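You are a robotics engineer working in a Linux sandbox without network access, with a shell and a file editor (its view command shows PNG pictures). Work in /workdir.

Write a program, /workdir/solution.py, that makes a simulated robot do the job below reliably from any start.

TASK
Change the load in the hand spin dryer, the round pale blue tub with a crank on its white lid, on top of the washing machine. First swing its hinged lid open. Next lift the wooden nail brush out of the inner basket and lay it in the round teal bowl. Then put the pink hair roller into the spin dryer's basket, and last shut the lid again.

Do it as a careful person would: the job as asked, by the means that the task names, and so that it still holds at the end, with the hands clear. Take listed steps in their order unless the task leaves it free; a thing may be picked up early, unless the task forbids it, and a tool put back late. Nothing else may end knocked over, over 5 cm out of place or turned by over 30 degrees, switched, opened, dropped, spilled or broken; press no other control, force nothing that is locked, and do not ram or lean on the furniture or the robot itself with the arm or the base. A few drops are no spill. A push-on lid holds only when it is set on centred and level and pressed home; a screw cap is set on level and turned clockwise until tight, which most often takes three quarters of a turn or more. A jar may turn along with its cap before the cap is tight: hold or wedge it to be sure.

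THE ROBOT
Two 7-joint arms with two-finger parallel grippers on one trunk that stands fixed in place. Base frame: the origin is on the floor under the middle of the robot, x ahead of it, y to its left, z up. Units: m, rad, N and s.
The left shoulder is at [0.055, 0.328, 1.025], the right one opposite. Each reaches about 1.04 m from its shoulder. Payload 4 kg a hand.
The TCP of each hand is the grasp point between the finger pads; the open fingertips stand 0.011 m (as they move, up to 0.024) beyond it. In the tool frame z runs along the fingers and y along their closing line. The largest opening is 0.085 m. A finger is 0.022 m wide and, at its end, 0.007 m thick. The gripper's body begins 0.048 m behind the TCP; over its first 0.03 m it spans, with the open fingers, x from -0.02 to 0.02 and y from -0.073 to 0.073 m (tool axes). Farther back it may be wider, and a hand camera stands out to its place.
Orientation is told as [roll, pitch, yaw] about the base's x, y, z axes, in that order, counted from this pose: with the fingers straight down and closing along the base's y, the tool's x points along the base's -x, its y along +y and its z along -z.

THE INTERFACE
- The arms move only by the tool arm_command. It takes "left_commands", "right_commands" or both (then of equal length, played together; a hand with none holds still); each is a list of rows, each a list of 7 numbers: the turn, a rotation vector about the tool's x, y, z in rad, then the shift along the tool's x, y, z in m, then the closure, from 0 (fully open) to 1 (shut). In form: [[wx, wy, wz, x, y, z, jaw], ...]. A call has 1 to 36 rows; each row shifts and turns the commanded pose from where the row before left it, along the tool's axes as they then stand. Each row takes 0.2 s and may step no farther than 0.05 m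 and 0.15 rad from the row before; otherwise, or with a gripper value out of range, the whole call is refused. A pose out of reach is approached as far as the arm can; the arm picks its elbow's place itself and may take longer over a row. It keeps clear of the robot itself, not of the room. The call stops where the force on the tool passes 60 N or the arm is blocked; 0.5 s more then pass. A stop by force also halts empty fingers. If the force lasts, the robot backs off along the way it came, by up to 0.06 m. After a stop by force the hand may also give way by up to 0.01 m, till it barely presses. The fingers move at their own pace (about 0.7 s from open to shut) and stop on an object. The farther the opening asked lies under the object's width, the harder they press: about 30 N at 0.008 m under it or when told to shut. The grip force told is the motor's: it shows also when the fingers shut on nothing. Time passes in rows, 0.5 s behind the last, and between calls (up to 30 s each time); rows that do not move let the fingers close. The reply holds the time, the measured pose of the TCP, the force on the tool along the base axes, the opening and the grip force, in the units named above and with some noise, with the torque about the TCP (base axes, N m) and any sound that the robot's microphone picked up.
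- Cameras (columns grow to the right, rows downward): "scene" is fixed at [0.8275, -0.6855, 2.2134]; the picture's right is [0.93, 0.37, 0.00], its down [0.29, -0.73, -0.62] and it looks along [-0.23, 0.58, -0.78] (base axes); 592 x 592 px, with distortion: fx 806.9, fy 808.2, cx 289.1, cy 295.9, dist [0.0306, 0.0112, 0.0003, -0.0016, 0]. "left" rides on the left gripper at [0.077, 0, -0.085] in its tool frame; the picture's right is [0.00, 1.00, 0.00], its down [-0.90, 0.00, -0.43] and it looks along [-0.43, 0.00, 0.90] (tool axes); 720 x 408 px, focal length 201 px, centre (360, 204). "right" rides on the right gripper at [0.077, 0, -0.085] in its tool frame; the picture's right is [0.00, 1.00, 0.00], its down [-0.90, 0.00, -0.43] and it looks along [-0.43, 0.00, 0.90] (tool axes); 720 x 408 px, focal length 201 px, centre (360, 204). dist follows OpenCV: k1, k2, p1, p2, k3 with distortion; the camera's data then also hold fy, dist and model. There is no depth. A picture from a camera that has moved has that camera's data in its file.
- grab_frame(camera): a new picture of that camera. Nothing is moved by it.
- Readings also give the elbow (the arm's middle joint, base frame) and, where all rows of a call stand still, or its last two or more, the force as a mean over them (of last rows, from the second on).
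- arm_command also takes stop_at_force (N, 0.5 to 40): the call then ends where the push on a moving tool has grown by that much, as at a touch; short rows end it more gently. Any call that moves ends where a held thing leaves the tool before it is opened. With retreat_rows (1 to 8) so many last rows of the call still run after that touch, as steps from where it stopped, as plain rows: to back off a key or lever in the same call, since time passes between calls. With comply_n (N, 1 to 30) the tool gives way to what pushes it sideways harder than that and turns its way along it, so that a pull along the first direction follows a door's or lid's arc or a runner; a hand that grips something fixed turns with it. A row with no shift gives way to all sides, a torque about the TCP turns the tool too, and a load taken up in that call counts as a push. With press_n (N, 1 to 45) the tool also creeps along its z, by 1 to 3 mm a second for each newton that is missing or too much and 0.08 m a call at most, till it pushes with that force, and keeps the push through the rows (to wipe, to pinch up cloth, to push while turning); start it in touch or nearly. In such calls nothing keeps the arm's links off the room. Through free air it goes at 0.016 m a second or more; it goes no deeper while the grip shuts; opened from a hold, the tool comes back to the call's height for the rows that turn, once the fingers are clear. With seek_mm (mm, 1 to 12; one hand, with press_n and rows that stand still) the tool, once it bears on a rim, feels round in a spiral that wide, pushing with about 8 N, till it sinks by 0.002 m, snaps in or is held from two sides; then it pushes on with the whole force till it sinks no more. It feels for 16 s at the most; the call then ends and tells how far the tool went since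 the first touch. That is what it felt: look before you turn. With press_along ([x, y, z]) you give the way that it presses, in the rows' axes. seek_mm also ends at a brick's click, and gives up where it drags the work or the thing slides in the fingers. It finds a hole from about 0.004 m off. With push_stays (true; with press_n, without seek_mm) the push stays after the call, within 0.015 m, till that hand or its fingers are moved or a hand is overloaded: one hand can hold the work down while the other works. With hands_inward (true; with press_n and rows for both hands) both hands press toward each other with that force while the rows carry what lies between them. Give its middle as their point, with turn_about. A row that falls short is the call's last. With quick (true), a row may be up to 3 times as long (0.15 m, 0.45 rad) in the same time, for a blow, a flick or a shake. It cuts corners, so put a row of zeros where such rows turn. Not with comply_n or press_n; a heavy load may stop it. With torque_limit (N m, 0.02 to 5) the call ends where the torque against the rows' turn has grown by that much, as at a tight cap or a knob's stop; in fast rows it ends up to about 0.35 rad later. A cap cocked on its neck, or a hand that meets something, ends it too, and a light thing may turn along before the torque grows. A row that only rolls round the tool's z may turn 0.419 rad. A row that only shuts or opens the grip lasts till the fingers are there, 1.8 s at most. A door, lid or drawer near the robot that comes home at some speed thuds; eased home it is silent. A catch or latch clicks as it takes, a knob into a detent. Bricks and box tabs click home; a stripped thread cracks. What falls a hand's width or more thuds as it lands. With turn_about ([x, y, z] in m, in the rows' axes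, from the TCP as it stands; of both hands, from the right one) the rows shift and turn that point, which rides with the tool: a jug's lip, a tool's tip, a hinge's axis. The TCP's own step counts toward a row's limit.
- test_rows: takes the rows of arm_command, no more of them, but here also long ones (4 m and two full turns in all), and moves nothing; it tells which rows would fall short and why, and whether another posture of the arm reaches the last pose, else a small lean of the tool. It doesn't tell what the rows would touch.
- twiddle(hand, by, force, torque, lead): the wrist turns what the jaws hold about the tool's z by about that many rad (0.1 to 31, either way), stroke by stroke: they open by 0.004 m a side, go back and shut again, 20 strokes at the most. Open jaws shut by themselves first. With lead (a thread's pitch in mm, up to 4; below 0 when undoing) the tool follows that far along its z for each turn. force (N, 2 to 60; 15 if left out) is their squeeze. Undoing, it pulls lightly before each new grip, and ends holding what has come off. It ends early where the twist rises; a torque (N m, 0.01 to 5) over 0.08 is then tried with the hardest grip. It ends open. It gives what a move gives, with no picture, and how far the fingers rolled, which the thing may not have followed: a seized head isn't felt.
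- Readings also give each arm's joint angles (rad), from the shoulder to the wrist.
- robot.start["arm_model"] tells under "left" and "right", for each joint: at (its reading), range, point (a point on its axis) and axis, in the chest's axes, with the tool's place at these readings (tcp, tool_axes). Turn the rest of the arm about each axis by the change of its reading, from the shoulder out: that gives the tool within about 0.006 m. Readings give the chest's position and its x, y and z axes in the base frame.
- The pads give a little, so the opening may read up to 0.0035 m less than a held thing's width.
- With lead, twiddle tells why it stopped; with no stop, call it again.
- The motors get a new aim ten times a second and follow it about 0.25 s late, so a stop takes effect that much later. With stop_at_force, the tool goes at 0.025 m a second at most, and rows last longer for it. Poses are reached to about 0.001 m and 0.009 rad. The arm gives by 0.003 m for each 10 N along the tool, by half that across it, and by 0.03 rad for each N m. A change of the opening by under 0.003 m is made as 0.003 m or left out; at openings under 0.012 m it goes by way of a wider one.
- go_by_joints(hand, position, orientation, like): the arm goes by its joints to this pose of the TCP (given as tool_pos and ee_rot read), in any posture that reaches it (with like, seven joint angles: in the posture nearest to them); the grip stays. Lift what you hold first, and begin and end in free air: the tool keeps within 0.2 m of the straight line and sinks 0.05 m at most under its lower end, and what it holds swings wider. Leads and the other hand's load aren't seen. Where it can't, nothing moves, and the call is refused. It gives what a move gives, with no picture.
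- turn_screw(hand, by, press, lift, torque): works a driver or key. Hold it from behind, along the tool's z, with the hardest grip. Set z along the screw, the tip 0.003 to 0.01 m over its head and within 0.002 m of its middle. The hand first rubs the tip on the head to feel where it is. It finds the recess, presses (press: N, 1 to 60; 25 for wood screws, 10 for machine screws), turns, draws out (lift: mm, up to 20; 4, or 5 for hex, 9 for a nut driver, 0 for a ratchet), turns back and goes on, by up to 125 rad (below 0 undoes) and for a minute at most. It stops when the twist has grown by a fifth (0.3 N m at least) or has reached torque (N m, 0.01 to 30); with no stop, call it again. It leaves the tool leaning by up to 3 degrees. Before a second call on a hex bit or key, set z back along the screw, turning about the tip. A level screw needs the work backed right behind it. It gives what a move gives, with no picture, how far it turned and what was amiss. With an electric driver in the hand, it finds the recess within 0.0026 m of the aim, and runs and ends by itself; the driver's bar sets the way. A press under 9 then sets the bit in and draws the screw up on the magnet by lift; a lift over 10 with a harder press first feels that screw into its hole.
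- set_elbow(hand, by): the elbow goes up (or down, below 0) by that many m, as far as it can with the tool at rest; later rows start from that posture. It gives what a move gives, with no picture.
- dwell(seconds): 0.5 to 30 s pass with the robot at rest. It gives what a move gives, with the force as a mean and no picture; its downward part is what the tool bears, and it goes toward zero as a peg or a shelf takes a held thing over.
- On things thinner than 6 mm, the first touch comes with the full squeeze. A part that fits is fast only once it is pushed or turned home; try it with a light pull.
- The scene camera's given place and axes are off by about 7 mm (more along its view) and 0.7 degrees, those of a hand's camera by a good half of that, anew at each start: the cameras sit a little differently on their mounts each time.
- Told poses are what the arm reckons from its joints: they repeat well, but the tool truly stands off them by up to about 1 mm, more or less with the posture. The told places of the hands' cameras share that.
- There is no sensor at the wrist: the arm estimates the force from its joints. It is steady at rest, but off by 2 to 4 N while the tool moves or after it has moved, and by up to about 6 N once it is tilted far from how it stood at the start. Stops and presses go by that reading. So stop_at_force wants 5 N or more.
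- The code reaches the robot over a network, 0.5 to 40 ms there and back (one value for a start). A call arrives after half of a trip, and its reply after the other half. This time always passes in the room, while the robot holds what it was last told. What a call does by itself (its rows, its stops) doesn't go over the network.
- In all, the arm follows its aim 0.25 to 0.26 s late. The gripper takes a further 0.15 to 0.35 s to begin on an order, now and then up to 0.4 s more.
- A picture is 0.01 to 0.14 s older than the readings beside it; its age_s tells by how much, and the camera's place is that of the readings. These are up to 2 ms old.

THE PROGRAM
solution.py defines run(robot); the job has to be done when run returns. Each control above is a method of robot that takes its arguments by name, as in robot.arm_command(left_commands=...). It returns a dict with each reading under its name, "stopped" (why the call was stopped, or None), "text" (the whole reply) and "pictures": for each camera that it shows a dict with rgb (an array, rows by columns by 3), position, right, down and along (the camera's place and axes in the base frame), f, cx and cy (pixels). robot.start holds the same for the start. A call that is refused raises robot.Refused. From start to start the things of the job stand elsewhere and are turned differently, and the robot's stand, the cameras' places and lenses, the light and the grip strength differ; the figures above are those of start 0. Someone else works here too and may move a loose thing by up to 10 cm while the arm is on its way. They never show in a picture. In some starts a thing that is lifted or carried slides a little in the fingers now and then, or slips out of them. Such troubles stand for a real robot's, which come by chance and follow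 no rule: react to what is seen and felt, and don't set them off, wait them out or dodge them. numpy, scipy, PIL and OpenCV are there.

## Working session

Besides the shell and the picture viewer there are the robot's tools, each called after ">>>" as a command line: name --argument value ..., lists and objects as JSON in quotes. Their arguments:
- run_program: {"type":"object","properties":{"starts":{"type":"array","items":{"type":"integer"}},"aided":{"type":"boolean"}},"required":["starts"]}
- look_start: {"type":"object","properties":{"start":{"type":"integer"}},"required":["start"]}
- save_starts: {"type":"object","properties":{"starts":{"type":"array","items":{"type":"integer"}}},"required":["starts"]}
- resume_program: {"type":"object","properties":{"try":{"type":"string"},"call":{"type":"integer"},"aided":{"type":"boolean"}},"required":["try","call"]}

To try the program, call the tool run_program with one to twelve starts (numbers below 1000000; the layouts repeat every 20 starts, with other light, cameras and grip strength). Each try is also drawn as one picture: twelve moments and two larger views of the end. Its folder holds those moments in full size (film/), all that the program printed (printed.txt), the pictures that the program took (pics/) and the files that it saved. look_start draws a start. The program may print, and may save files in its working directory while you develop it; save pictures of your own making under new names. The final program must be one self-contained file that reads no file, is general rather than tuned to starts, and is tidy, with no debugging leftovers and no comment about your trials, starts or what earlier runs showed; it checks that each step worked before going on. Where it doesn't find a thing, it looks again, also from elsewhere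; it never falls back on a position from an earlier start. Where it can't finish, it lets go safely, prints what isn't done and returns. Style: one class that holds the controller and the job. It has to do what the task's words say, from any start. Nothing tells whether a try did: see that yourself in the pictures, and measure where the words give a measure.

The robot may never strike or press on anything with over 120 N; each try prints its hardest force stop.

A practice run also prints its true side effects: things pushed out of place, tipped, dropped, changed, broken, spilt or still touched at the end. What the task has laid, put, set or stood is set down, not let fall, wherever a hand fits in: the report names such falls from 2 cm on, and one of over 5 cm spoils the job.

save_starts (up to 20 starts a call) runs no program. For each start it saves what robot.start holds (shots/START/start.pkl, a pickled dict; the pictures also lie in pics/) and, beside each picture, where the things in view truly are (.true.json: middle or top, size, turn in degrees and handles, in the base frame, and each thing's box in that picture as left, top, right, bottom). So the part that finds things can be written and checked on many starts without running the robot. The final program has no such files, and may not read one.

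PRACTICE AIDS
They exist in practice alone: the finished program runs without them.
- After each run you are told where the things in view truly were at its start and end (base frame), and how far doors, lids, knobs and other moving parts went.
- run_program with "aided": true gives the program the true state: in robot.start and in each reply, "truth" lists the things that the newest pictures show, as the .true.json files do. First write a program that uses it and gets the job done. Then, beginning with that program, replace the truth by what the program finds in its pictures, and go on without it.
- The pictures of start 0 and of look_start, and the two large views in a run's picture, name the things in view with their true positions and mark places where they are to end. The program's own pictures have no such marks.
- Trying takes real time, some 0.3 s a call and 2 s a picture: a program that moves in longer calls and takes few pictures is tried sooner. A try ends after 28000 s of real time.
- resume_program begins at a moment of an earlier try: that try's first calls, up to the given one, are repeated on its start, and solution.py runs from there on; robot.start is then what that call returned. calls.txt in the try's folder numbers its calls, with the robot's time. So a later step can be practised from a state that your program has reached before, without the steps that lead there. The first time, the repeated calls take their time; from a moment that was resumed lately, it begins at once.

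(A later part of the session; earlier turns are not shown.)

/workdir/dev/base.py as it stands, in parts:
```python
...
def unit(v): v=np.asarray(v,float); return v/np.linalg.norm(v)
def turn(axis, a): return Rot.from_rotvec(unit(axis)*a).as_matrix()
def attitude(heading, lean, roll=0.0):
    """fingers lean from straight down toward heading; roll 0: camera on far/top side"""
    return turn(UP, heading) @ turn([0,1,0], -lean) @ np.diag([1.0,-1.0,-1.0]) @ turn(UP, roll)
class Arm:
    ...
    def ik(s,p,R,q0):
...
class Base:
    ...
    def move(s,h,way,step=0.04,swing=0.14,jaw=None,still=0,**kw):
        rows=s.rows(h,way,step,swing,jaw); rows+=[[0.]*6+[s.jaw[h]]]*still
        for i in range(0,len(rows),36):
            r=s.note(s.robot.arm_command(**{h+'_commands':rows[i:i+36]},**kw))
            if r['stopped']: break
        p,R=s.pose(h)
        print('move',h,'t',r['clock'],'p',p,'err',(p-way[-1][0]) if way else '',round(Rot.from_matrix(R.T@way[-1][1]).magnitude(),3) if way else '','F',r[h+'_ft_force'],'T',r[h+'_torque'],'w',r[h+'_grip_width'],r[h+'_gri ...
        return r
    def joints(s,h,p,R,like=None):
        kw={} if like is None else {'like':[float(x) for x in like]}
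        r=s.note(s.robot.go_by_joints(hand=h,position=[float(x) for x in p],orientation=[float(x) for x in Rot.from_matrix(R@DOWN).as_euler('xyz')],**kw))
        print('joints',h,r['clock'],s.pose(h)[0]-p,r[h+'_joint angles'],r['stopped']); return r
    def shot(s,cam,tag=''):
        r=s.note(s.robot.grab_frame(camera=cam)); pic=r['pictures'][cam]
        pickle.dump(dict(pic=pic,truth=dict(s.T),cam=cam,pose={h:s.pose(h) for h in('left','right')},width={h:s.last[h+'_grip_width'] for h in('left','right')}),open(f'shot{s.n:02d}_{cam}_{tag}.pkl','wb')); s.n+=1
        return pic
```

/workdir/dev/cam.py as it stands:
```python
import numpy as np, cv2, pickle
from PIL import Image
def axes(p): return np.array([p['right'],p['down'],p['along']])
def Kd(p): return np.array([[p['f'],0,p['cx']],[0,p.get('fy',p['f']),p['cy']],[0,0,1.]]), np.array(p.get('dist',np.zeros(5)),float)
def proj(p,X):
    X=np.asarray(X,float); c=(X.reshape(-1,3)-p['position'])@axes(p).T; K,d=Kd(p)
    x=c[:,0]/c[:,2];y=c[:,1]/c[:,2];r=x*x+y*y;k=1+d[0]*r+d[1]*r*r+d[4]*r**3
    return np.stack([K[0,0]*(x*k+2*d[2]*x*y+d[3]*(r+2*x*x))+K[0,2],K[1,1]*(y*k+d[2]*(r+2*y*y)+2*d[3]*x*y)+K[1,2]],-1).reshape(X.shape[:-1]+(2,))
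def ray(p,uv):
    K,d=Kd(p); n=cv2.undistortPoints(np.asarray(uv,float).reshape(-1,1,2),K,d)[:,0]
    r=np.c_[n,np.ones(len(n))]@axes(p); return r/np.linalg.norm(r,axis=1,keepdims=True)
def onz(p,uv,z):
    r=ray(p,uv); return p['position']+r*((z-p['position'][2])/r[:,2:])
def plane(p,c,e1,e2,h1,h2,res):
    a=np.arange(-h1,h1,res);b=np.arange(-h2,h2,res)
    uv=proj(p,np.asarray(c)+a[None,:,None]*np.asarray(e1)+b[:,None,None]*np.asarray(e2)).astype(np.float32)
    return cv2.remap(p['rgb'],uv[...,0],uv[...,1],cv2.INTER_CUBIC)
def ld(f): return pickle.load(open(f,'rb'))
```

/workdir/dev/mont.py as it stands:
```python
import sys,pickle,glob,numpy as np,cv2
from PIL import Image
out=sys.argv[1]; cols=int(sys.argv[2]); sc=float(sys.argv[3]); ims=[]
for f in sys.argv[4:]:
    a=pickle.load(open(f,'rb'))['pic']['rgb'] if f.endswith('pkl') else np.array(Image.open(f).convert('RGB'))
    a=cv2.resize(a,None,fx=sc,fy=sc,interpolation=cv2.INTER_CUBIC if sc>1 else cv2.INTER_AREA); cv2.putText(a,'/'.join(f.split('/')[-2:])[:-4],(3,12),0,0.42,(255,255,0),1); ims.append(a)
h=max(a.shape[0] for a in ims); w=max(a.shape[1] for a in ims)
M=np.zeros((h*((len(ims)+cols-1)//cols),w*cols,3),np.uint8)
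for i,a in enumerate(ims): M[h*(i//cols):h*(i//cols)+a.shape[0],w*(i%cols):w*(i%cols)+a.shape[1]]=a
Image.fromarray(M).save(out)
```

View /workdir/dev/m.png

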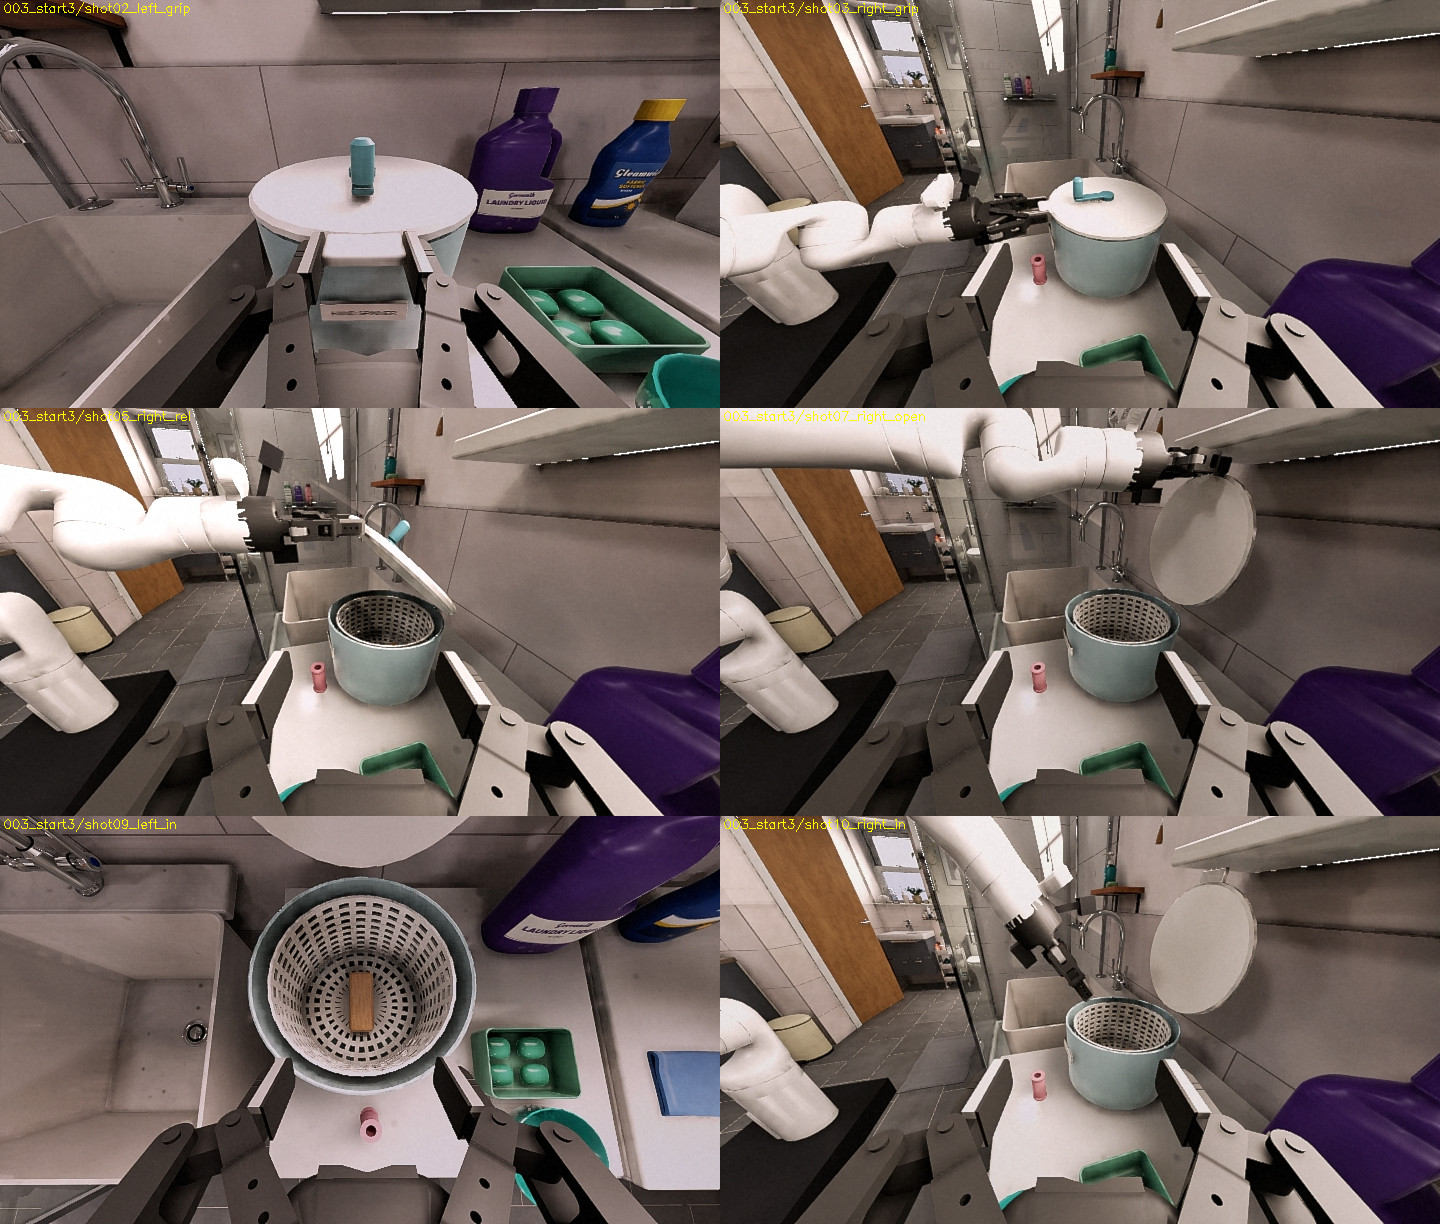

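```bash
cd /workdir; cat > dev/e3.py <<'E'
def run(robot):
    import io,contextlib
    with open('log.txt','w') as f, contextlib.redirect_stdout(f): go(robot)
def go(robot):
    s=Base(robot)
    L=s.T['hand spin dryer lid']; H=np.array(L['handles'][0]); P=np.array(L['pivot']); u=unit((P-H)*[1,1,0]); yaw=np.arctan2(u[1],u[0]); v=np.cross(UP,u)
    p=H-0.12*u+[0,0,0.12]; R=attitude(yaw,1.2)
    q,e=s.arm['left'].ik(p,R,[0,0,0,1.6,0,1,0])
    s.joints('left',p,R,q); s.shot('left','over')
    G=H+0.005*u-0.004*UP
    def at(deg,out=0):
        R=attitude(yaw,np.radians(np.interp(deg,[0,100],[85,100]))); g=P+turn(v,np.radians(deg))@(G-P)
        return g-(0.024+out)*R[:,2]-0.011*R[:,0],R
    s.move('left',[at(-2,0.05)],jaw=1); s.move('left',[at(-2)],step=0.01)
    s.shot('left','pre')
    for a in range(0,100,10):
        s.move('left',[at(min(b,95)) for b in np.linspace(a,a+10,5)[1:]],still=2); L=s.T['hand spin dryer lid'];print('   ',a+10,L['now'],np.array(L['pivot'])-P)
    s.move('left',[at(95,0.1)]); s.shot('left','open')
    C=P-0.124*u
    s.move('left',[(C-0.04*u+[0,0,0.08],attitude(yaw,0.9))],jaw=0); s.shot('left','in');s.shot('scene')
    L=s.T['hand spin dryer lid'];print('   ',L['now'],np.array(L['pivot'])-P, s.T['nail brush'],C)
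E
cat dev/base.py dev/e3.py > solution.py
```

```text
(no output)
```

>>> run_program --starts '[3,8,0]' --aided true

```text
start 3: the program ran to its end; ended at 36 s after 20 calls; force stops 0; side effects: none; picture: runs/004_start3/film.png
truly, at the start (base frame, m): hand spin dryer lid middle [0.778, 0.192, 1.025], turned to -0.0 degrees (shut 0.0, open 100.0); mixing bowl middle [0.587, -0.088, 0.877], turned 0.0 degrees; hair roller middle [0.627, 0.178, 0.879], turned 20.0 degrees; spin dryer crank middle [0.744, 0.192, 1.049], turned to 0.0 degrees (shut 0.0, open 360.0); tumble dryer water tank middle [0.581, -0.392, 0.765], slid to 0.0 (shut 0.0, open 0.2); face cloth middle [0.682, -0.44, 0.853], its own corners [[0.627, -0.551, 0.85], [0.631, -0.551, 0.857], [0.632, -0.331, 0.856], [0.628, -0.331, 0.85]], 53% lying open; washing machine soap drawer middle [0.608, 0.235, 0.767], slid to 0.0 (shut 0.0, open 0.2); tumble dryer program dial middle [0.499, -0.576, 0.774], turned to -0.0 degrees (shut 0.0, open 315.0)
truly, at the end (base frame, m): hand spin dryer lid middle [0.924, 0.193, 1.147], turned to 97.5 degrees (shut 0.0, open 100.0); nail brush middle [0.781, 0.192, 0.903], turned 0.0 degrees; mixing bowl middle [0.587, -0.088, 0.877], turned 0.0 degrees; hair roller middle [0.627, 0.178, 0.879], turned 20.0 degrees; spin dryer basket top [0.781, 0.192, 0.889], turned -90.0 degrees; spin dryer basket middle [0.781, 0.192, 0.938], turned to -0.0 degrees (shut 0.0, open 360.0); hand spin dryer middle [0.779, 0.192, 0.932], turned -90.0 degrees; laundry capsule middle [0.744, -0.048, 0.861], turned -90.0 degrees; laundry capsule middle [0.698, -0.048, 0.861], turned -90.0 degrees; laundry capsule tub middle [0.722, -0.078,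 0.872], turned -90.0 degrees; washing machine soap drawer middle [0.608, 0.235, 0.767], slid to 0.0 (shut 0.0, open 0.2); laundry capsule middle [0.745, -0.108, 0.861], turned -90.0 degrees; laundry capsule middle [0.699, -0.108, 0.861], turned -90.0 degrees; lid middle [0.972, -0.129, 1.113], turned -90.0 degrees; laundry detergent middle [0.972, -0.129, 0.988], turned -90.0 degrees; washing machine program dial middle [0.517, 0.054, 0.774], turned to -0.0 degrees (shut 0.0, open 315.0)
truly, parts that move: hand spin dryer lid turns from 0 (shut) to 100 (open) degrees: -0 at the start, -0 to 97.5 on the way, 97.5 at the end; spin dryer crank turns from 0 (shut) to 360 (open) degrees: 0 at the start, 0 to 0 on the way, -0 at the end; tumble dryer water tank slides from 0 (shut) to 200 (open) mm: 0 at the start, 0 to 0 on the way, 0 at the end; washing machine soap drawer slides from 0 (shut) to 200 (open) mm: 0 at the start, 0 to 0 on the way, 0 at the end; tumble dryer program dial turns from 0 (shut) to 315 (open) degrees: -0 at the start, -0 to -0 on the way, -0 at the end; washing machine program dial turns from 0 (shut) to 315 (open) degrees: -0 at the start, -0 to -0 on the way, -0 at the end; spin dryer basket turns from 0 (shut) to 360 (open) degrees: -0 at the start, -0 to -0 on the way, -0 at the end

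start 8: the program ran to its end; ended at 39 s after 20 calls; force stops 0; side effects: none; picture: runs/004_start8/film.png
truly, at the start (base frame, m): hand spin dryer lid middle [0.901, 0.216, 1.026], turned to -0.0 degrees (shut 0.0, open 100.0); mixing bowl middle [0.681, -0.088, 0.878], turned -140.0 degrees; hair roller middle [0.671, 0.048, 0.88], turned 153.0 degrees; tumble dryer program dial middle [0.556, -0.519, 0.774], turned to -0.0 degrees (shut 0.0, open 315.0); washing machine soap drawer middle [0.623, 0.296, 0.767], slid to 0.0 (shut 0.0, open 0.2); tumble dryer water tank middle [0.629, -0.332, 0.766], slid to 0.0 (shut 0.0, open 0.2)
truly, at the end (base frame, m): hand spin dryer lid middle [1.047, 0.224, 1.147], turned to 97.7 degrees (shut 0.0, open 100.0); nail brush middle [0.903, 0.216, 0.904], turned 3.0 degrees; mixing bowl middle [0.681, -0.088, 0.878], turned -140.0 degrees; hair roller middle [0.671, 0.048, 0.88], turned 153.0 degrees; spin dryer basket top [0.903, 0.216, 0.89], turned -87.0 degrees; spin dryer basket middle [0.903, 0.216, 0.939], turned to -0.0 degrees (shut 0.0, open 360.0); hand spin dryer middle [0.901, 0.216, 0.933], turned -87.0 degrees; lid middle [1.006, -0.049, 1.114], turned -87.0 degrees; laundry detergent middle [1.006, -0.049, 0.989], turned -87.0 degrees; laundry capsule middle [0.879, -0.026, 0.862], turned -87.0 degrees; laundry capsule middle [0.833, -0.028, 0.862], turned -87.0 degrees; laundry capsule tub middle [0.858, -0.057, 0.873], turned -87.0 degrees; laundry capsule middle [0.883, -0.086, 0.862], turned -87.0 degrees; laundry capsule middle [0.837, -0.088, 0.862], turned -87.0 degrees; washing machine soap drawer middle [0.623, 0.296, 0.767], slid to 0.0 (shut 0.0, open 0.2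); tumble dryer program dial middle [0.556, -0.519, 0.774], turned to -0.0 degrees (shut 0.0, open 315.0)
truly, parts that move: hand spin dryer lid turns from 0 (shut) to 100 (open) degrees: -0 at the start, -0 to 97.7 on the way, 97.7 at the end; tumble dryer program dial turns from 0 (shut) to 315 (open) degrees: -0 at the start, -0 to -0 on the way, -0 at the end; washing machine soap drawer slides from 0 (shut) to 200 (open) mm: 0 at the start, 0 to 0 on the way, 0 at the end; tumble dryer water tank slides from 0 (shut) to 200 (open) mm: 0 at the start, 0 to 0 on the way, 0 at the end; spin dryer crank turns from 0 (shut) to 360 (open) degrees: 0 at the start, 0 to 0 on the way, 0 at the end; washing machine program dial turns from 0 (shut) to 315 (open) degrees: -0 at the start, -0 to -0 on the way, -0 at the end; spin dryer basket turns from 0 (shut) to 360 (open) degrees: -0 at the start, -0 to -0 on the way, -0 at the end

start 0: the program crashed; ended at 32 s after 20 calls; force stops 0; side effects: none; picture: runs/004_start0/film.png
truly, at the start (base frame, m): hand spin dryer lid middle [0.742, 0.341, 1.029], turned to -0.0 degrees (shut 0.0, open 100.0); mixing bowl middle [0.564, 0.051, 0.882], turned 3.0 degrees; hair roller middle [0.563, 0.305, 0.883], turned 104.0 degrees; spin dryer crank middle [0.708, 0.339, 1.054], turned to 0.0 degrees (shut 0.0, open 360.0); washing machine soap drawer middle [0.573, 0.309, 0.771], slid to 0.0 (shut 0.0, open 0.2); face cloth middle [0.68, -0.362, 0.857], its own corners [[0.631, -0.476, 0.855], [0.635, -0.475, 0.861], [0.626, -0.256, 0.86], [0.621, -0.256, 0.854]], 53% lying open; tumble dryer program dial middle [0.504, -0.507, 0.778], turned to -0.0 degrees (shut 0.0, open 315.0); tumble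 dryer water tank middle [0.577, -0.319, 0.77], slid to 0.0 (shut 0.0, open 0.2); washing machine program dial middle [0.491, 0.123, 0.778], turned to -0.0 degrees (shut 0.0, open 315.0); hand spin dryer middle [0.743, 0.341, 0.936], turned -87.0 degrees
truly, at the end (base frame, m): hand spin dryer lid middle [0.742, 0.341, 1.029], turned to -0.0 degrees (shut 0.0, open 100.0); mixing bowl middle [0.564, 0.051, 0.882], turned 3.0 degrees; hair roller middle [0.563, 0.305, 0.883], turned 104.0 degrees; spin dryer crank middle [0.708, 0.339, 1.054], turned to 0.0 degrees (shut 0.0, open 360.0); hand spin dryer middle [0.743, 0.341, 0.936], turned -87.0 degrees; laundry capsule middle [0.72, 0.099, 0.865], turned -87.0 degrees; laundry capsule middle [0.674, 0.097, 0.865], turned -87.0 degrees; washing machine soap drawer middle [0.573, 0.309, 0.771], slid to 0.0 (shut 0.0, open 0.2); laundry capsule tub middle [0.699, 0.068, 0.876], turned -87.0 degrees; laundry capsule middle [0.723, 0.039, 0.865], turned -87.0 degrees; laundry capsule middle [0.677, 0.037, 0.865], turned -87.0 degrees; face cloth middle [0.68, -0.362, 0.857], its own corners [[0.631, -0.476, 0.855], [0.635, -0.475, 0.861], [0.626, -0.256, 0.86], [0.621, -0.256, 0.854]], 53% lying open; tumble dryer program dial middle [0.504, -0.507, 0.778], turned to -0.0 degrees (shut 0.0, open 315.0); tumble dryer water tank middle [0.577, -0.319, 0.77], slid to 0.0 (shut 0.0, open 0.2); washing machine program dial middle [0.491, 0.123, 0.778], turned to -0.0 degrees (shut 0.0, open 315.0)
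truly, parts that move: hand spin dryer lid turns from 0 (shut) to 100 (open) degrees: -0 at the start, -0 to -0 on the way, -0 at the end; spin dryer crank turns from 0 (shut) to 360 (open) degrees: 0 at the start, 0 to 0 on the way, 0 at the end; washing machine soap drawer slides from 0 (shut) to 200 (open) mm: 0 at the start, 0 to 0 on the way, 0 at the end; tumble dryer program dial turns from 0 (shut) to 315 (open) degrees: -0 at the start, -0 to -0 on the way, -0 at the end; tumble dryer water tank slides from 0 (shut) to 200 (open) mm: 0 at the start, 0 to 0 on the way, 0 at the end; washing machine program dial turns from 0 (shut) to 315 (open) degrees: -0 at the start, -0 to -0 on the way, -0 at the end; washing machine start button slides from 0 (shut) to 2 (open) mm: -0 at the start, -0 to -0 on the way, -0 at the end
Traceback (most recent call last):
  File "solution.py", line 77, in run
    with open('log.txt','w') as f, contextlib.redirect_stdout(f): go(robot)
                                                                  ~~^^^^^^^
  File "solution.py", line 95, in go
    L=s.T['hand spin dryer lid'];print('   ',L['now'],np.array(L['pivot'])-P, s.T['nail brush'],C)
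                                                                              ~~~^^^^^^^^^^^^^^
KeyError: 'nail brush'
```

```bash
cd /workdir; for s in 3 8; do sed 's/move left//; s/ T \[.*\] w/ w/' runs/004_start$s/log.txt | paste -sd' ' | sed 's/ t /\n/g' | cut -c1-190; done;  head -4 runs/004_start0/log.txt; python3 dev/mont.py dev/m.png 2 1 runs/004_start{3,0}/shot01*.pkl  runs/004_start{3,8}/shot02*.pkl
```

```text
joints left 11.5 [-0.0004 -0.0004  0.    ] [-1.1, -0.499, -1.213, 2.234, 0.763, -0.147, -1.216] None 
13.8 p [0.5801 0.1922 1.0096] err [ 0.0007  0.0005 -0.0001] 0.004 F [-0.9, -0.6, -3.3] w 0.0 21.3 stop None [] 
15.4 p [0.6297 0.1914 1.0058] err [ 0.0004 -0.0005  0.0004] 0.003 F [-3.1, 1.1, -4.2] w 0.0 21.7 stop None [] 
17.1 p [0.6331 0.1919 1.0573] err [-0.0003 -0.      0.0002] 0.005 F [-2.1, 1.0, -4.9] w 0.0 27.0 stop None []     10 10.3 [0. 0. 0.] 
18.9 p [0.6451 0.1917 1.0986] err [-0.     -0.0003 -0.    ] 0.007 F [-0.9, 1.9, -4.6] w 0.0 26.9 stop None []     20 20.2 [0. 0. 0.] 
20.6 p [0.6636 0.1922 1.1379] err [-0.0004  0.0001  0.0003] 0.008 F [-3.2, 0.6, -4.4] w 0.0 26.7 stop None []     30 30.3 [0. 0. 0.] 
22.4 p [0.6896 0.1924 1.1723] err [ 0.      0.0002 -0.0004] 0.008 F [-3.0, 2.1, -4.2] w 0.0 27.1 stop None []     40 40.3 [0. 0. 0.] 
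24.1 p [0.7209 0.192  1.2026] err [-0.     -0.0003 -0.0003] 0.005 F [-4.9, 0.7, -3.2] w 0.0 26.9 stop None []     50 50.3 [0. 0. 0.] 
25.8 p [0.7573 0.1929 1.2272] err [ 0.0001  0.0005 -0.    ] 0.002 F [-1.7, 1.6, -4.2] w 0.0 21.6 stop None []     60 60.7 [0. 0. 0.] 
27.6 p [0.7972 0.1917 1.2452] err [-0.0001 -0.0009  0.0002] 0.002 F [-2.7, 0.4, -5.2] w 0.0 21.6 stop None []     70 70.9 [0. 0. 0.] 
29.3 p [0.8396 0.193  1.2555] err [-0.0003  0.0003 -0.    ] 0.005 F [-3.4, 1.4, -3.8] w 0.0 22.0 stop None []     80 81.1 [0. 0. 0.] 
31.1 p [0.8845 0.1933 1.2583] err [ 0.0006  0.0004 -0.0003] 0.004 F [-3.6, 2.2, -4.8] w 0.0 21.2 stop None []     90 92.3 [0. 0. 0.] 
32.8 p [0.9052 0.1924 1.2571] err [-0.0008 -0.0006 -0.0001] 0.008 F [-2.0, 0.7, -3.1] w 0.0 21.2 stop None []     100 97.5 [0. 0. 0.] 
33.9 p [0.8079 0.1928 1.2416] err [0.0006 0.0002 0.0004] 0.006 F [0.4, -0.2, -3.8] w 0.0 21.7 stop None [] 
36.3 p [0.741  0.1936 1.1021] err [-0.      0.0012  0.0001] 0.005 F [-1.9, 0.6, -1.3] w 0.0853 0.0 stop None []     97.5 [0. 0. 0.] {'name': 'nail brush', 'centre': [0.781, 0.192, 0.903], 's
joints left 14.0 [-0.0001 -0.0001 -0.0003] [0.363, 0.187, -0.091, 1.986, 1.916, 0.51, -2.145] None 
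15.7 p [0.7017 0.2044 1.012 ] err [ 0.0002 -0.0008  0.0013] 0.006 F [-0.7, 2.3, -0.9] w 0.0 35.3 stop None [] 
17.4 p [0.7512 0.2082 1.0054] err [-0.0001  0.0003 -0.001 ] 0.006 F [-2.2, 3.0, 0.8] w 0.0 35.9 stop None [] 
19.1 p [0.7556 0.2086 1.0581] err [ 0.0002  0.0005 -0.    ] 0.008 F [2.2, 1.4, -2.0] w 0.0 33.9 stop None []     10 10.3 [0. 0. 0.] 
20.9 p [0.7667 0.209  1.1007] err [-0.0004  0.0002  0.0009] 0.004 F [0.1, 0.6, -0.9] w 0.0 35.1 stop None []     20 20.5 [0. 0. 0.] 
22.6 p [0.7861 0.2095 1.1388] err [ 0.     -0.0003  0.    ] 0.006 F [-1.5, 0.3, 0.6] w 0.0 33.6 stop None []     30 30.3 [0. 0. 0.] 
24.3 p [0.8119 0.2113 1.1735] err [ 0.0003  0.0001 -0.0004] 0.007 F [0.4, -1.0, -0.6] w 0.0 34.1 stop None []     40 40.2 [0. 0. 0.] 
26.0 p [0.8424 0.2128 1.204 ] err [-0.0006 -0.0001 -0.0002] 0.002 F [-1.0, 0.7, -0.3] w 0.0 35.3 stop None []     50 50.3 [0. 0. 0.] 
27.7 p [0.8793 0.2144 1.2281] err [ 0.0001 -0.0005 -0.0005] 0.004 F [-0.6, -0.1, -0.8] w 0.0 34.8 stop None []     60 60.5 [0. 0. 0.] 
29.4 p [0.9197 0.2176 1.2464] err [0.0004 0.0005 0.0001] 0.006 F [-1.6, 1.9, 0.8] w 0.0 35.1 stop None []     70 70.9 [0. 0. 0.] 
31.1 p [0.9618 0.2188 1.2561] err [-0.0001 -0.0006 -0.0008] 0.008 F [-1.5, 2.4, -0.4] w 0.0 35.8 stop None []     80 81.1 [0. 0. 0.] 
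32.8 p [1.0062 0.222  1.2605] err [0.0003 0.0002 0.0005] 0.005 F [-0.6, 0.4, 1.2] w 0.0 35.3 stop None []     90 92.2 [0. 0. 0.] 
34.5 p [1.0278 0.2235 1.2589] err [-0.0002  0.0004  0.0003] 0.01 F [-0.6, -0.1, 3.2] w 0.0 35.8 stop None []     100 97.7 [0. 0. 0.] 
35.7 p [0.9297 0.2174 1.2423] err [ 0.0003 -0.0003 -0.0002] 0.007 F [-1.0, 3.1, -0.7] w 0.0 35.5 stop None [] 
38.9 p [0.8626 0.2152 1.1033] err [-0.0006  0.0012  0.0003] 0.01 F [0.4, 1.7, -0.4] w 0.0852 0.0 stop None []     97.7 [0. 0. 0.] {'name': 'nail brush', 'centre': [0.903, 0.216, 0.904], 'siz
joints left 8.0 [0.     0.0004 0.0001] [-0.339, -0.305, -0.304, 2.41, 0.161, -0.182, -0.243] None
move left t 10.4 p [0.5065 0.3281 1.1152] err [-0.037  -0.0024  0.1014] 0.217 F [0.8, 0.4, 1.3] T [0.11, 0.41, 0.16] w 0.0 17.1 stop None []
move left t 11.6 p [0.5141 0.3285 1.1096] err [-0.0792 -0.0045  0.1002] 0.201 F [-0.6, -0.1, 2.0] T [0.15, 0.29, 0.16] w 0.0 17.2 stop None []
move left t 12.4 p [0.5185 0.3282 1.1069] err [-0.0789 -0.005   0.046 ] 0.227 F [-0.1, -1.4, 1.3] T [0.18, 0.18, 0.38] w 0.0 17.2 stop None []
```

View /workdir/dev/m.png

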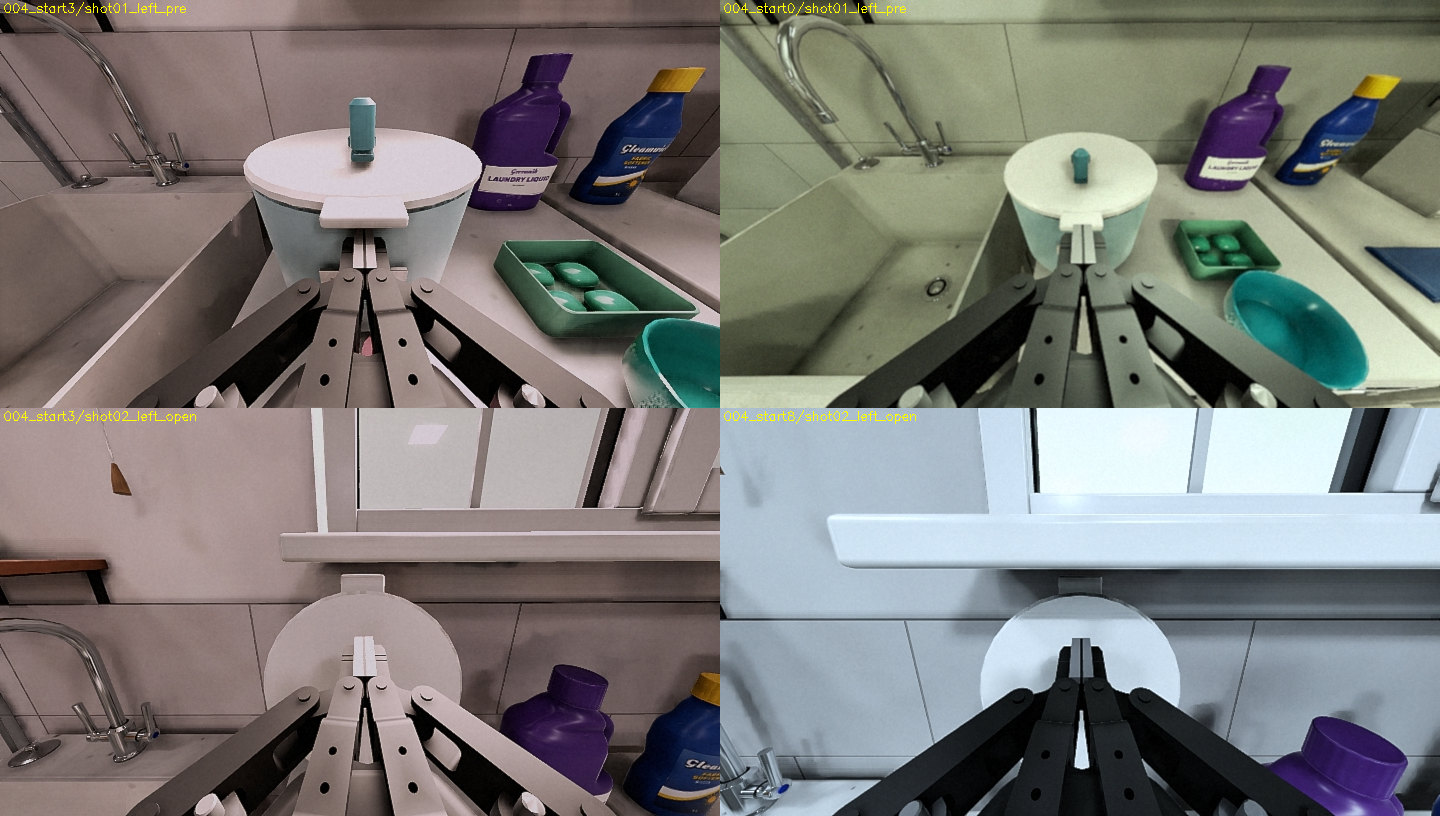

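```bash
cd /workdir; cat > dev/e4.py <<'E'
def run(robot):
    import io,contextlib
    with open('log.txt','w') as f, contextlib.redirect_stdout(f): go(robot)
def go(robot):
    s=Base(robot)
    p=np.array([0.66,0.15,1.35])
    s.joints('left',p,attitude(0,np.pi/2),s.arm['left'].ik(p,attitude(0,np.pi/2),[0,0,0,1.6,0,1,0])[0])
    s.joints('right',[0.55,-0.07,1.29],attitude(np.pi/2,1.75))
    for roll in (0,np.pi/2,-np.pi/2):
        s.move('left',[(p,attitude(0,np.pi/2)),(p,attitude(0,np.pi/2,roll))],jaw=0); s.shot('right')
        if roll>0:
            for j in (0.35,1):
                s.move('left',[],jaw=j,still=1); s.shot('right'); 
    for i in range(3): s.move('left',[],still=1)
E
cat dev/base.py dev/e4.py > solution.py
```

```text
(no output)
```

>>> run_program --starts '[9]' --aided true

```text
start 9: the program crashed; ended at 7 s after 2 calls; force stops 0; side effects: none; picture: runs/005_start9/film.png
truly, at the start (base frame, m): hand spin dryer lid middle [0.805, 0.175, 1.023], turned to -0.0 degrees (shut 0.0, open 100.0); mixing bowl middle [0.596, -0.093, 0.875], turned -3.0 degrees; hair roller middle [0.595, 0.178, 0.877], turned -16.0 degrees; tumble dryer program dial middle [0.483, -0.496, 0.772], turned to -0.0 degrees (shut 0.0, open 315.0); face cloth middle [0.674, -0.372, 0.851], its own corners [[0.612, -0.48, 0.848], [0.616, -0.479, 0.855], [0.631, -0.26, 0.854], [0.627, -0.26, 0.848]], 53% lying open; tumble dryer water tank middle [0.576, -0.318, 0.763], slid to 0.0 (shut 0.0, open 0.2); spin dryer crank middle [0.77, 0.177, 1.047], turned to 0.0 degrees (shut 0.0, open 360.0); washing machine program dial middle [0.54, 0.132, 0.772], turned to -0.0 degrees (shut 0.0, open 315.0)
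truly, at the end (base frame, m): hand spin dryer lid middle [0.805, 0.175, 1.023], turned to -0.0 degrees (shut 0.0, open 100.0); mixing bowl middle [0.596, -0.093, 0.875], turned -3.0 degrees; hair roller middle [0.595, 0.178, 0.877], turned -16.0 degrees; spin dryer crank middle [0.77, 0.177, 1.047], turned to 0.0 degrees (shut 0.0, open 360.0); tumble dryer program dial middle [0.483, -0.496, 0.772], turned to -0.0 degrees (shut 0.0, open 315.0); face cloth middle [0.674, -0.372, 0.851], its own corners [[0.612, -0.48, 0.848], [0.616, -0.479, 0.855], [0.631, -0.26, 0.854], [0.627, -0.26, 0.848]], 53% lying open; tumble dryer water tank middle [0.576, -0.318, 0.763], slid to 0.0 (shut 0.0, open 0.2)
truly, parts that move: hand spin dryer lid turns from 0 (shut) to 100 (open) degrees: -0 at the start, -0 to -0 on the way, -0 at the end; tumble dryer program dial turns from 0 (shut) to 315 (open) degrees: -0 at the start, -0 to -0 on the way, -0 at the end; tumble dryer water tank slides from 0 (shut) to 200 (open) mm: 0 at the start, 0 to 0 on the way, 0 at the end; spin dryer crank turns from 0 (shut) to 360 (open) degrees: 0 at the start, 0 to 0 on the way, 0 at the end; washing machine program dial turns from 0 (shut) to 315 (open) degrees: -0 at the start, -0 to -0 on the way, -0 at the end
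solution.py:77: UserWarning: Gimbal lock detected. Setting third angle to zero since it is not possible to uniquely determine all angles.
  with open('log.txt','w') as f, contextlib.redirect_stdout(f): go(robot)
Traceback (most recent call last):
  File "solution.py", line 77, in run
    with open('log.txt','w') as f, contextlib.redirect_stdout(f): go(robot)
                                                                  ~~^^^^^^^
  File "solution.py", line 82, in go
    s.joints('right',[0.55,-0.07,1.29],attitude(np.pi/2,1.75))
    ~~~~~~~~^^^^^^^^^^^^^^^^^^^^^^^^^^^^^^^^^^^^^^^^^^^^^^^^^^
  File "solution.py", line 69, in joints
    r=s.note(s.robot.go_by_joints(hand=h,position=[float(x) for x in p],orientation=[float(x) for x in Rot.from_matrix(R@DOWN).as_euler('xyz')],**kw))
             ~~~~~~~~~~~~~~~~~~~~^^^^^^^^^^^^^^^^^^^^^^^^^^^^^^^^^^^^^^^^^^^^^^^^^^^^^^^^^^^^^^^^^^^^^^^^^^^^^^^^^^^^^^^^^^^^^^^^^^^^^^^^^^^^^^^^^^^^
Refused: it found no way there; nothing moved
```

```bash
cd /workdir; cut -c1-170 runs/005_start9/log.txt; python3 -c "
exec(open('dev/cam.py').read())
import glob
ims=[]
for f in sorted(glob.glob('runs/005_start9/*.pkl')):
    d=ld(f); p,R=d['pose']['left']
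    a=plane(d['pic'],p+[-0.1,0,0],[1,0,0],[0,0,-1],0.14,0.13,0.0005).copy()
    a=(255*(a/255.)**0.6).astype(np.uint8)
    for k in range(-24,5,2):
        x=int((k/100+0.24)/0.0005); a[::4,x:x+1]=(255,0,0); cv2.putText(a,str(k),(x,12),0,0.4,(255,255,0))
    for k in range(-12,13,2):
        y=int((0.13-k/100)/0.0005); a[y,::4]=(255,0,0); cv2.putText(a,str(k),(0,y),0,0.4,(255,255,0))
    ims.append(a)
ims.append(ims[0]*0)
Image.fromarray(np.vstack([np.hstack(ims[:3]),np.hstack(ims[3:])])).save('dev/m.png')
"
```

```text
joints left 7.3 [ 0.0004 -0.0001 -0.0004] [-0.101, 0.157, -0.756, 1.751, 2.023, 0.731, -2.021] NoneTraceback (most recent call last):
  File "<string>", line 14, in <module>
    ims.append(ims[0]*0)
               ~~~^^^
IndexError: list index out of range
```

View /workdir/dev/m.png

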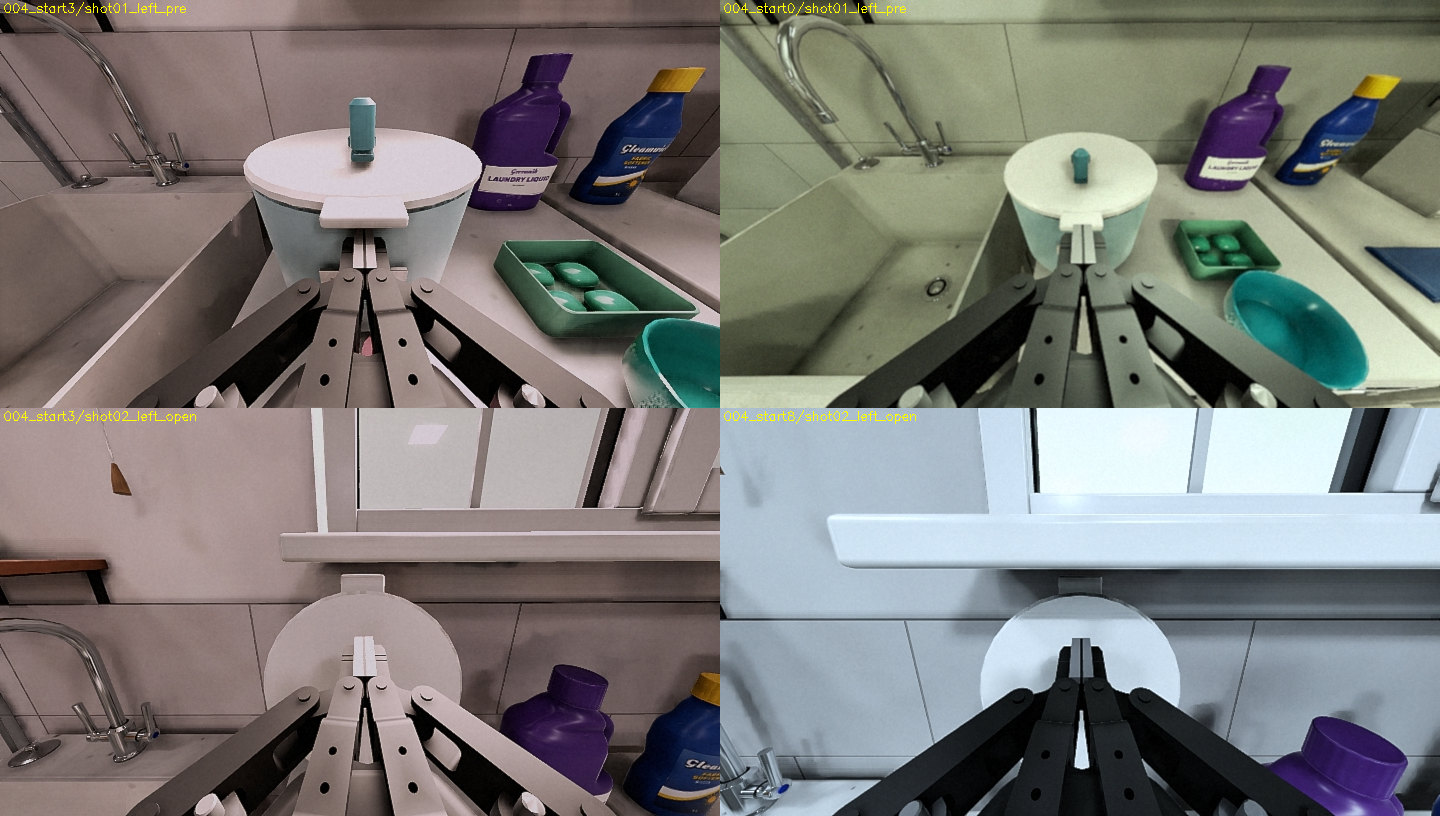

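```bash
cd /workdir; python3 - <<'E'
s=open('dev/e4.py').read()
s=s.replace("s.joints('right',[0.55,-0.07,1.29],attitude(np.pi/2,1.75))","s.joints('right',[0.65,-0.08,1.15],attitude(1.3,1.5)); s.move('right',[(np.array([0.6,-0.04,1.27]),attitude(1.5,1.75))])")
open('dev/e4.py','w').write(s)
E
cat dev/base.py dev/e4.py > solution.py
cat > dev/grid.py <<'E'
exec(open('dev/cam.py').read())
import glob,sys
ims=[]
for f in sorted(glob.glob(sys.argv[1]+'/*.pkl')):
    d=ld(f); p,R=d['pose']['left']; print(d['pic']['position']-p)
    a=plane(d['pic'],p+[-0.1,0,0],[1,0,0],[0,0,-1],0.14,0.13,0.0005).copy()
    a=(255*(a/255.)**0.6).astype(np.uint8)
    for k in range(-24,5,2):
        x=int((k/100+0.24)/0.0005); a[::4,x:x+1]=(255,0,0); cv2.putText(a,str(k),(x,12),0,0.4,(255,255,0))
    for k in range(-12,13,2):
        y=int((0.13-k/100)/0.0005); a[y,::4]=(255,0,0); cv2.putText(a,str(k),(0,y),0,0.4,(255,255,0))
    ims.append(a)
ims.append(ims[0]*0)
Image.fromarray(np.vstack([np.hstack(ims[:3]),np.hstack(ims[3:])])).save('dev/m.png')
E
```

```text
(no output)
```

>>> run_program --starts '[9]' --aided true

```text
start 9: the program ran to its end; ended at 30 s after 16 calls; force stops 0; side effects: none; picture: runs/006_start9/film.png
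truly, at the start (base frame, m): hand spin dryer lid middle [0.805, 0.175, 1.023], turned to -0.0 degrees (shut 0.0, open 100.0); mixing bowl middle [0.596, -0.093, 0.875], turned -3.0 degrees; hair roller middle [0.595, 0.178, 0.877], turned -16.0 degrees; tumble dryer program dial middle [0.483, -0.496, 0.772], turned to -0.0 degrees (shut 0.0, open 315.0); face cloth middle [0.674, -0.372, 0.851], its own corners [[0.612, -0.48, 0.848], [0.616, -0.479, 0.855], [0.631, -0.26, 0.854], [0.627, -0.26, 0.848]], 53% lying open; tumble dryer water tank middle [0.576, -0.318, 0.763], slid to 0.0 (shut 0.0, open 0.2); spin dryer crank middle [0.77, 0.177, 1.047], turned to 0.0 degrees (shut 0.0, open 360.0); washing machine program dial middle [0.54, 0.132, 0.772], turned to -0.0 degrees (shut 0.0, open 315.0)
truly, at the end (base frame, m): hand spin dryer lid middle [0.805, 0.175, 1.023], turned to -0.0 degrees (shut 0.0, open 100.0); mixing bowl middle [0.596, -0.093, 0.875], turned -3.0 degrees; hair roller middle [0.595, 0.178, 0.877], turned -16.0 degrees; spin dryer crank middle [0.77, 0.177, 1.047], turned to 0.0 degrees (shut 0.0, open 360.0); laundry capsule middle [0.71, -0.06, 0.859], turned -93.0 degrees; laundry capsule middle [0.707, -0.119, 0.859], turned -93.0 degrees; laundry capsule tub middle [0.731, -0.091, 0.87], turned -93.0 degrees; laundry capsule middle [0.756, -0.062, 0.859], turned -93.0 degrees; laundry capsule middle [0.753, -0.122, 0.859], turned -93.0 degrees
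truly, parts that move: hand spin dryer lid turns from 0 (shut) to 100 (open) degrees: -0 at the start, -0 to -0 on the way, -0 at the end; tumble dryer program dial turns from 0 (shut) to 315 (open) degrees: -0 at the start, -0 to -0 on the way, -0 at the end; tumble dryer water tank slides from 0 (shut) to 200 (open) mm: 0 at the start, 0 to 0 on the way, 0 at the end; spin dryer crank turns from 0 (shut) to 360 (open) degrees: 0 at the start, 0 to 0 on the way, 0 at the end; washing machine program dial turns from 0 (shut) to 315 (open) degrees: -0 at the start, -0 to -0 on the way, -0 at the end
solution.py:77: UserWarning: Gimbal lock detected. Setting third angle to zero since it is not possible to uniquely determine all angles.
  with open('log.txt','w') as f, contextlib.redirect_stdout(f): go(robot)
```

```bash
cd /workdir; rm dev/m.png; cut -c1-170 runs/006_start9/log.txt; python3 dev/grid.py runs/006_start9
```

```text
joints left 7.3 [ 0.0004 -0.0001 -0.0004] [-0.101, 0.157, -0.756, 1.751, 2.023, 0.731, -2.021] None
joints right 12.4 [ 0.0001  0.     -0.0005] [2.388, -1.005, 1.909, 1.58, -0.84, 0.684, 1.939] None
move right t 13.7 p [ 0.5988 -0.0404  1.2708] err [-0.0012 -0.0004  0.0008] 0.009 F [-1.7, 0.5, 0.1] T [-0.01, 0.09, -0.14] w 0.0851 0.0 stop None []
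move left t 14.6 p [0.66   0.1503 1.3498] err [ 0.      0.0003 -0.0002] 0.005 F [-0.7, 0.0, 1.2] T [-0.05, 0.0, 0.03] w 0.0851 0.1 stop None []
move left t 17.8 p [0.6601 0.1494 1.3504] err [ 0.0001 -0.0006  0.0004] 0.01 F [-0.3, 0.7, -0.6] T [-0.01, -0.15, -0.21] w 0.0851 0.0 stop None []
move left t 19.0 p [0.6601 0.1493 1.3502] err   F [-1.4, 0.1, -0.7] T [-0.04, -0.18, -0.14] w 0.0551 0.0 stop None []
move left t 20.6 p [0.6601 0.1493 1.3502] err   F [-1.4, 0.3, -0.7] T [-0.04, -0.18, -0.17] w 0.0 24.9 stop None []
move left t 27.1 p [0.6594 0.1496 1.3496] err [-0.0006 -0.0004 -0.0004] 0.004 F [-2.7, 0.2, -0.8] T [-0.08, -0.19, -0.09] w 0.0848 0.1 stop None []
move left t 28.6 p [0.6606 0.1498 1.35  ] err   F [-1.8, 0.5, 0.0] T [-0.06, -0.1, -0.15] w 0.0848 0.0 stop None []
move left t 29.3 p [0.6606 0.1497 1.3499] err   F [-1.8, 0.5, 0.0] T [-0.08, -0.11, -0.15] w 0.0848 0.1 stop None []
move left t 30.1 p [0.6605 0.1498 1.35  ] err   F [-1.8, 0.5, -0.1] T [-0.06, -0.12, -0.17] w 0.0848 0.1 stop None []
[-0.0682 -0.2867 -0.019 ]
[-0.0683 -0.2857 -0.0195]
[-0.0683 -0.2856 -0.0193]
[-0.0683 -0.2856 -0.0193]
[-0.0676 -0.2859 -0.0187]
```

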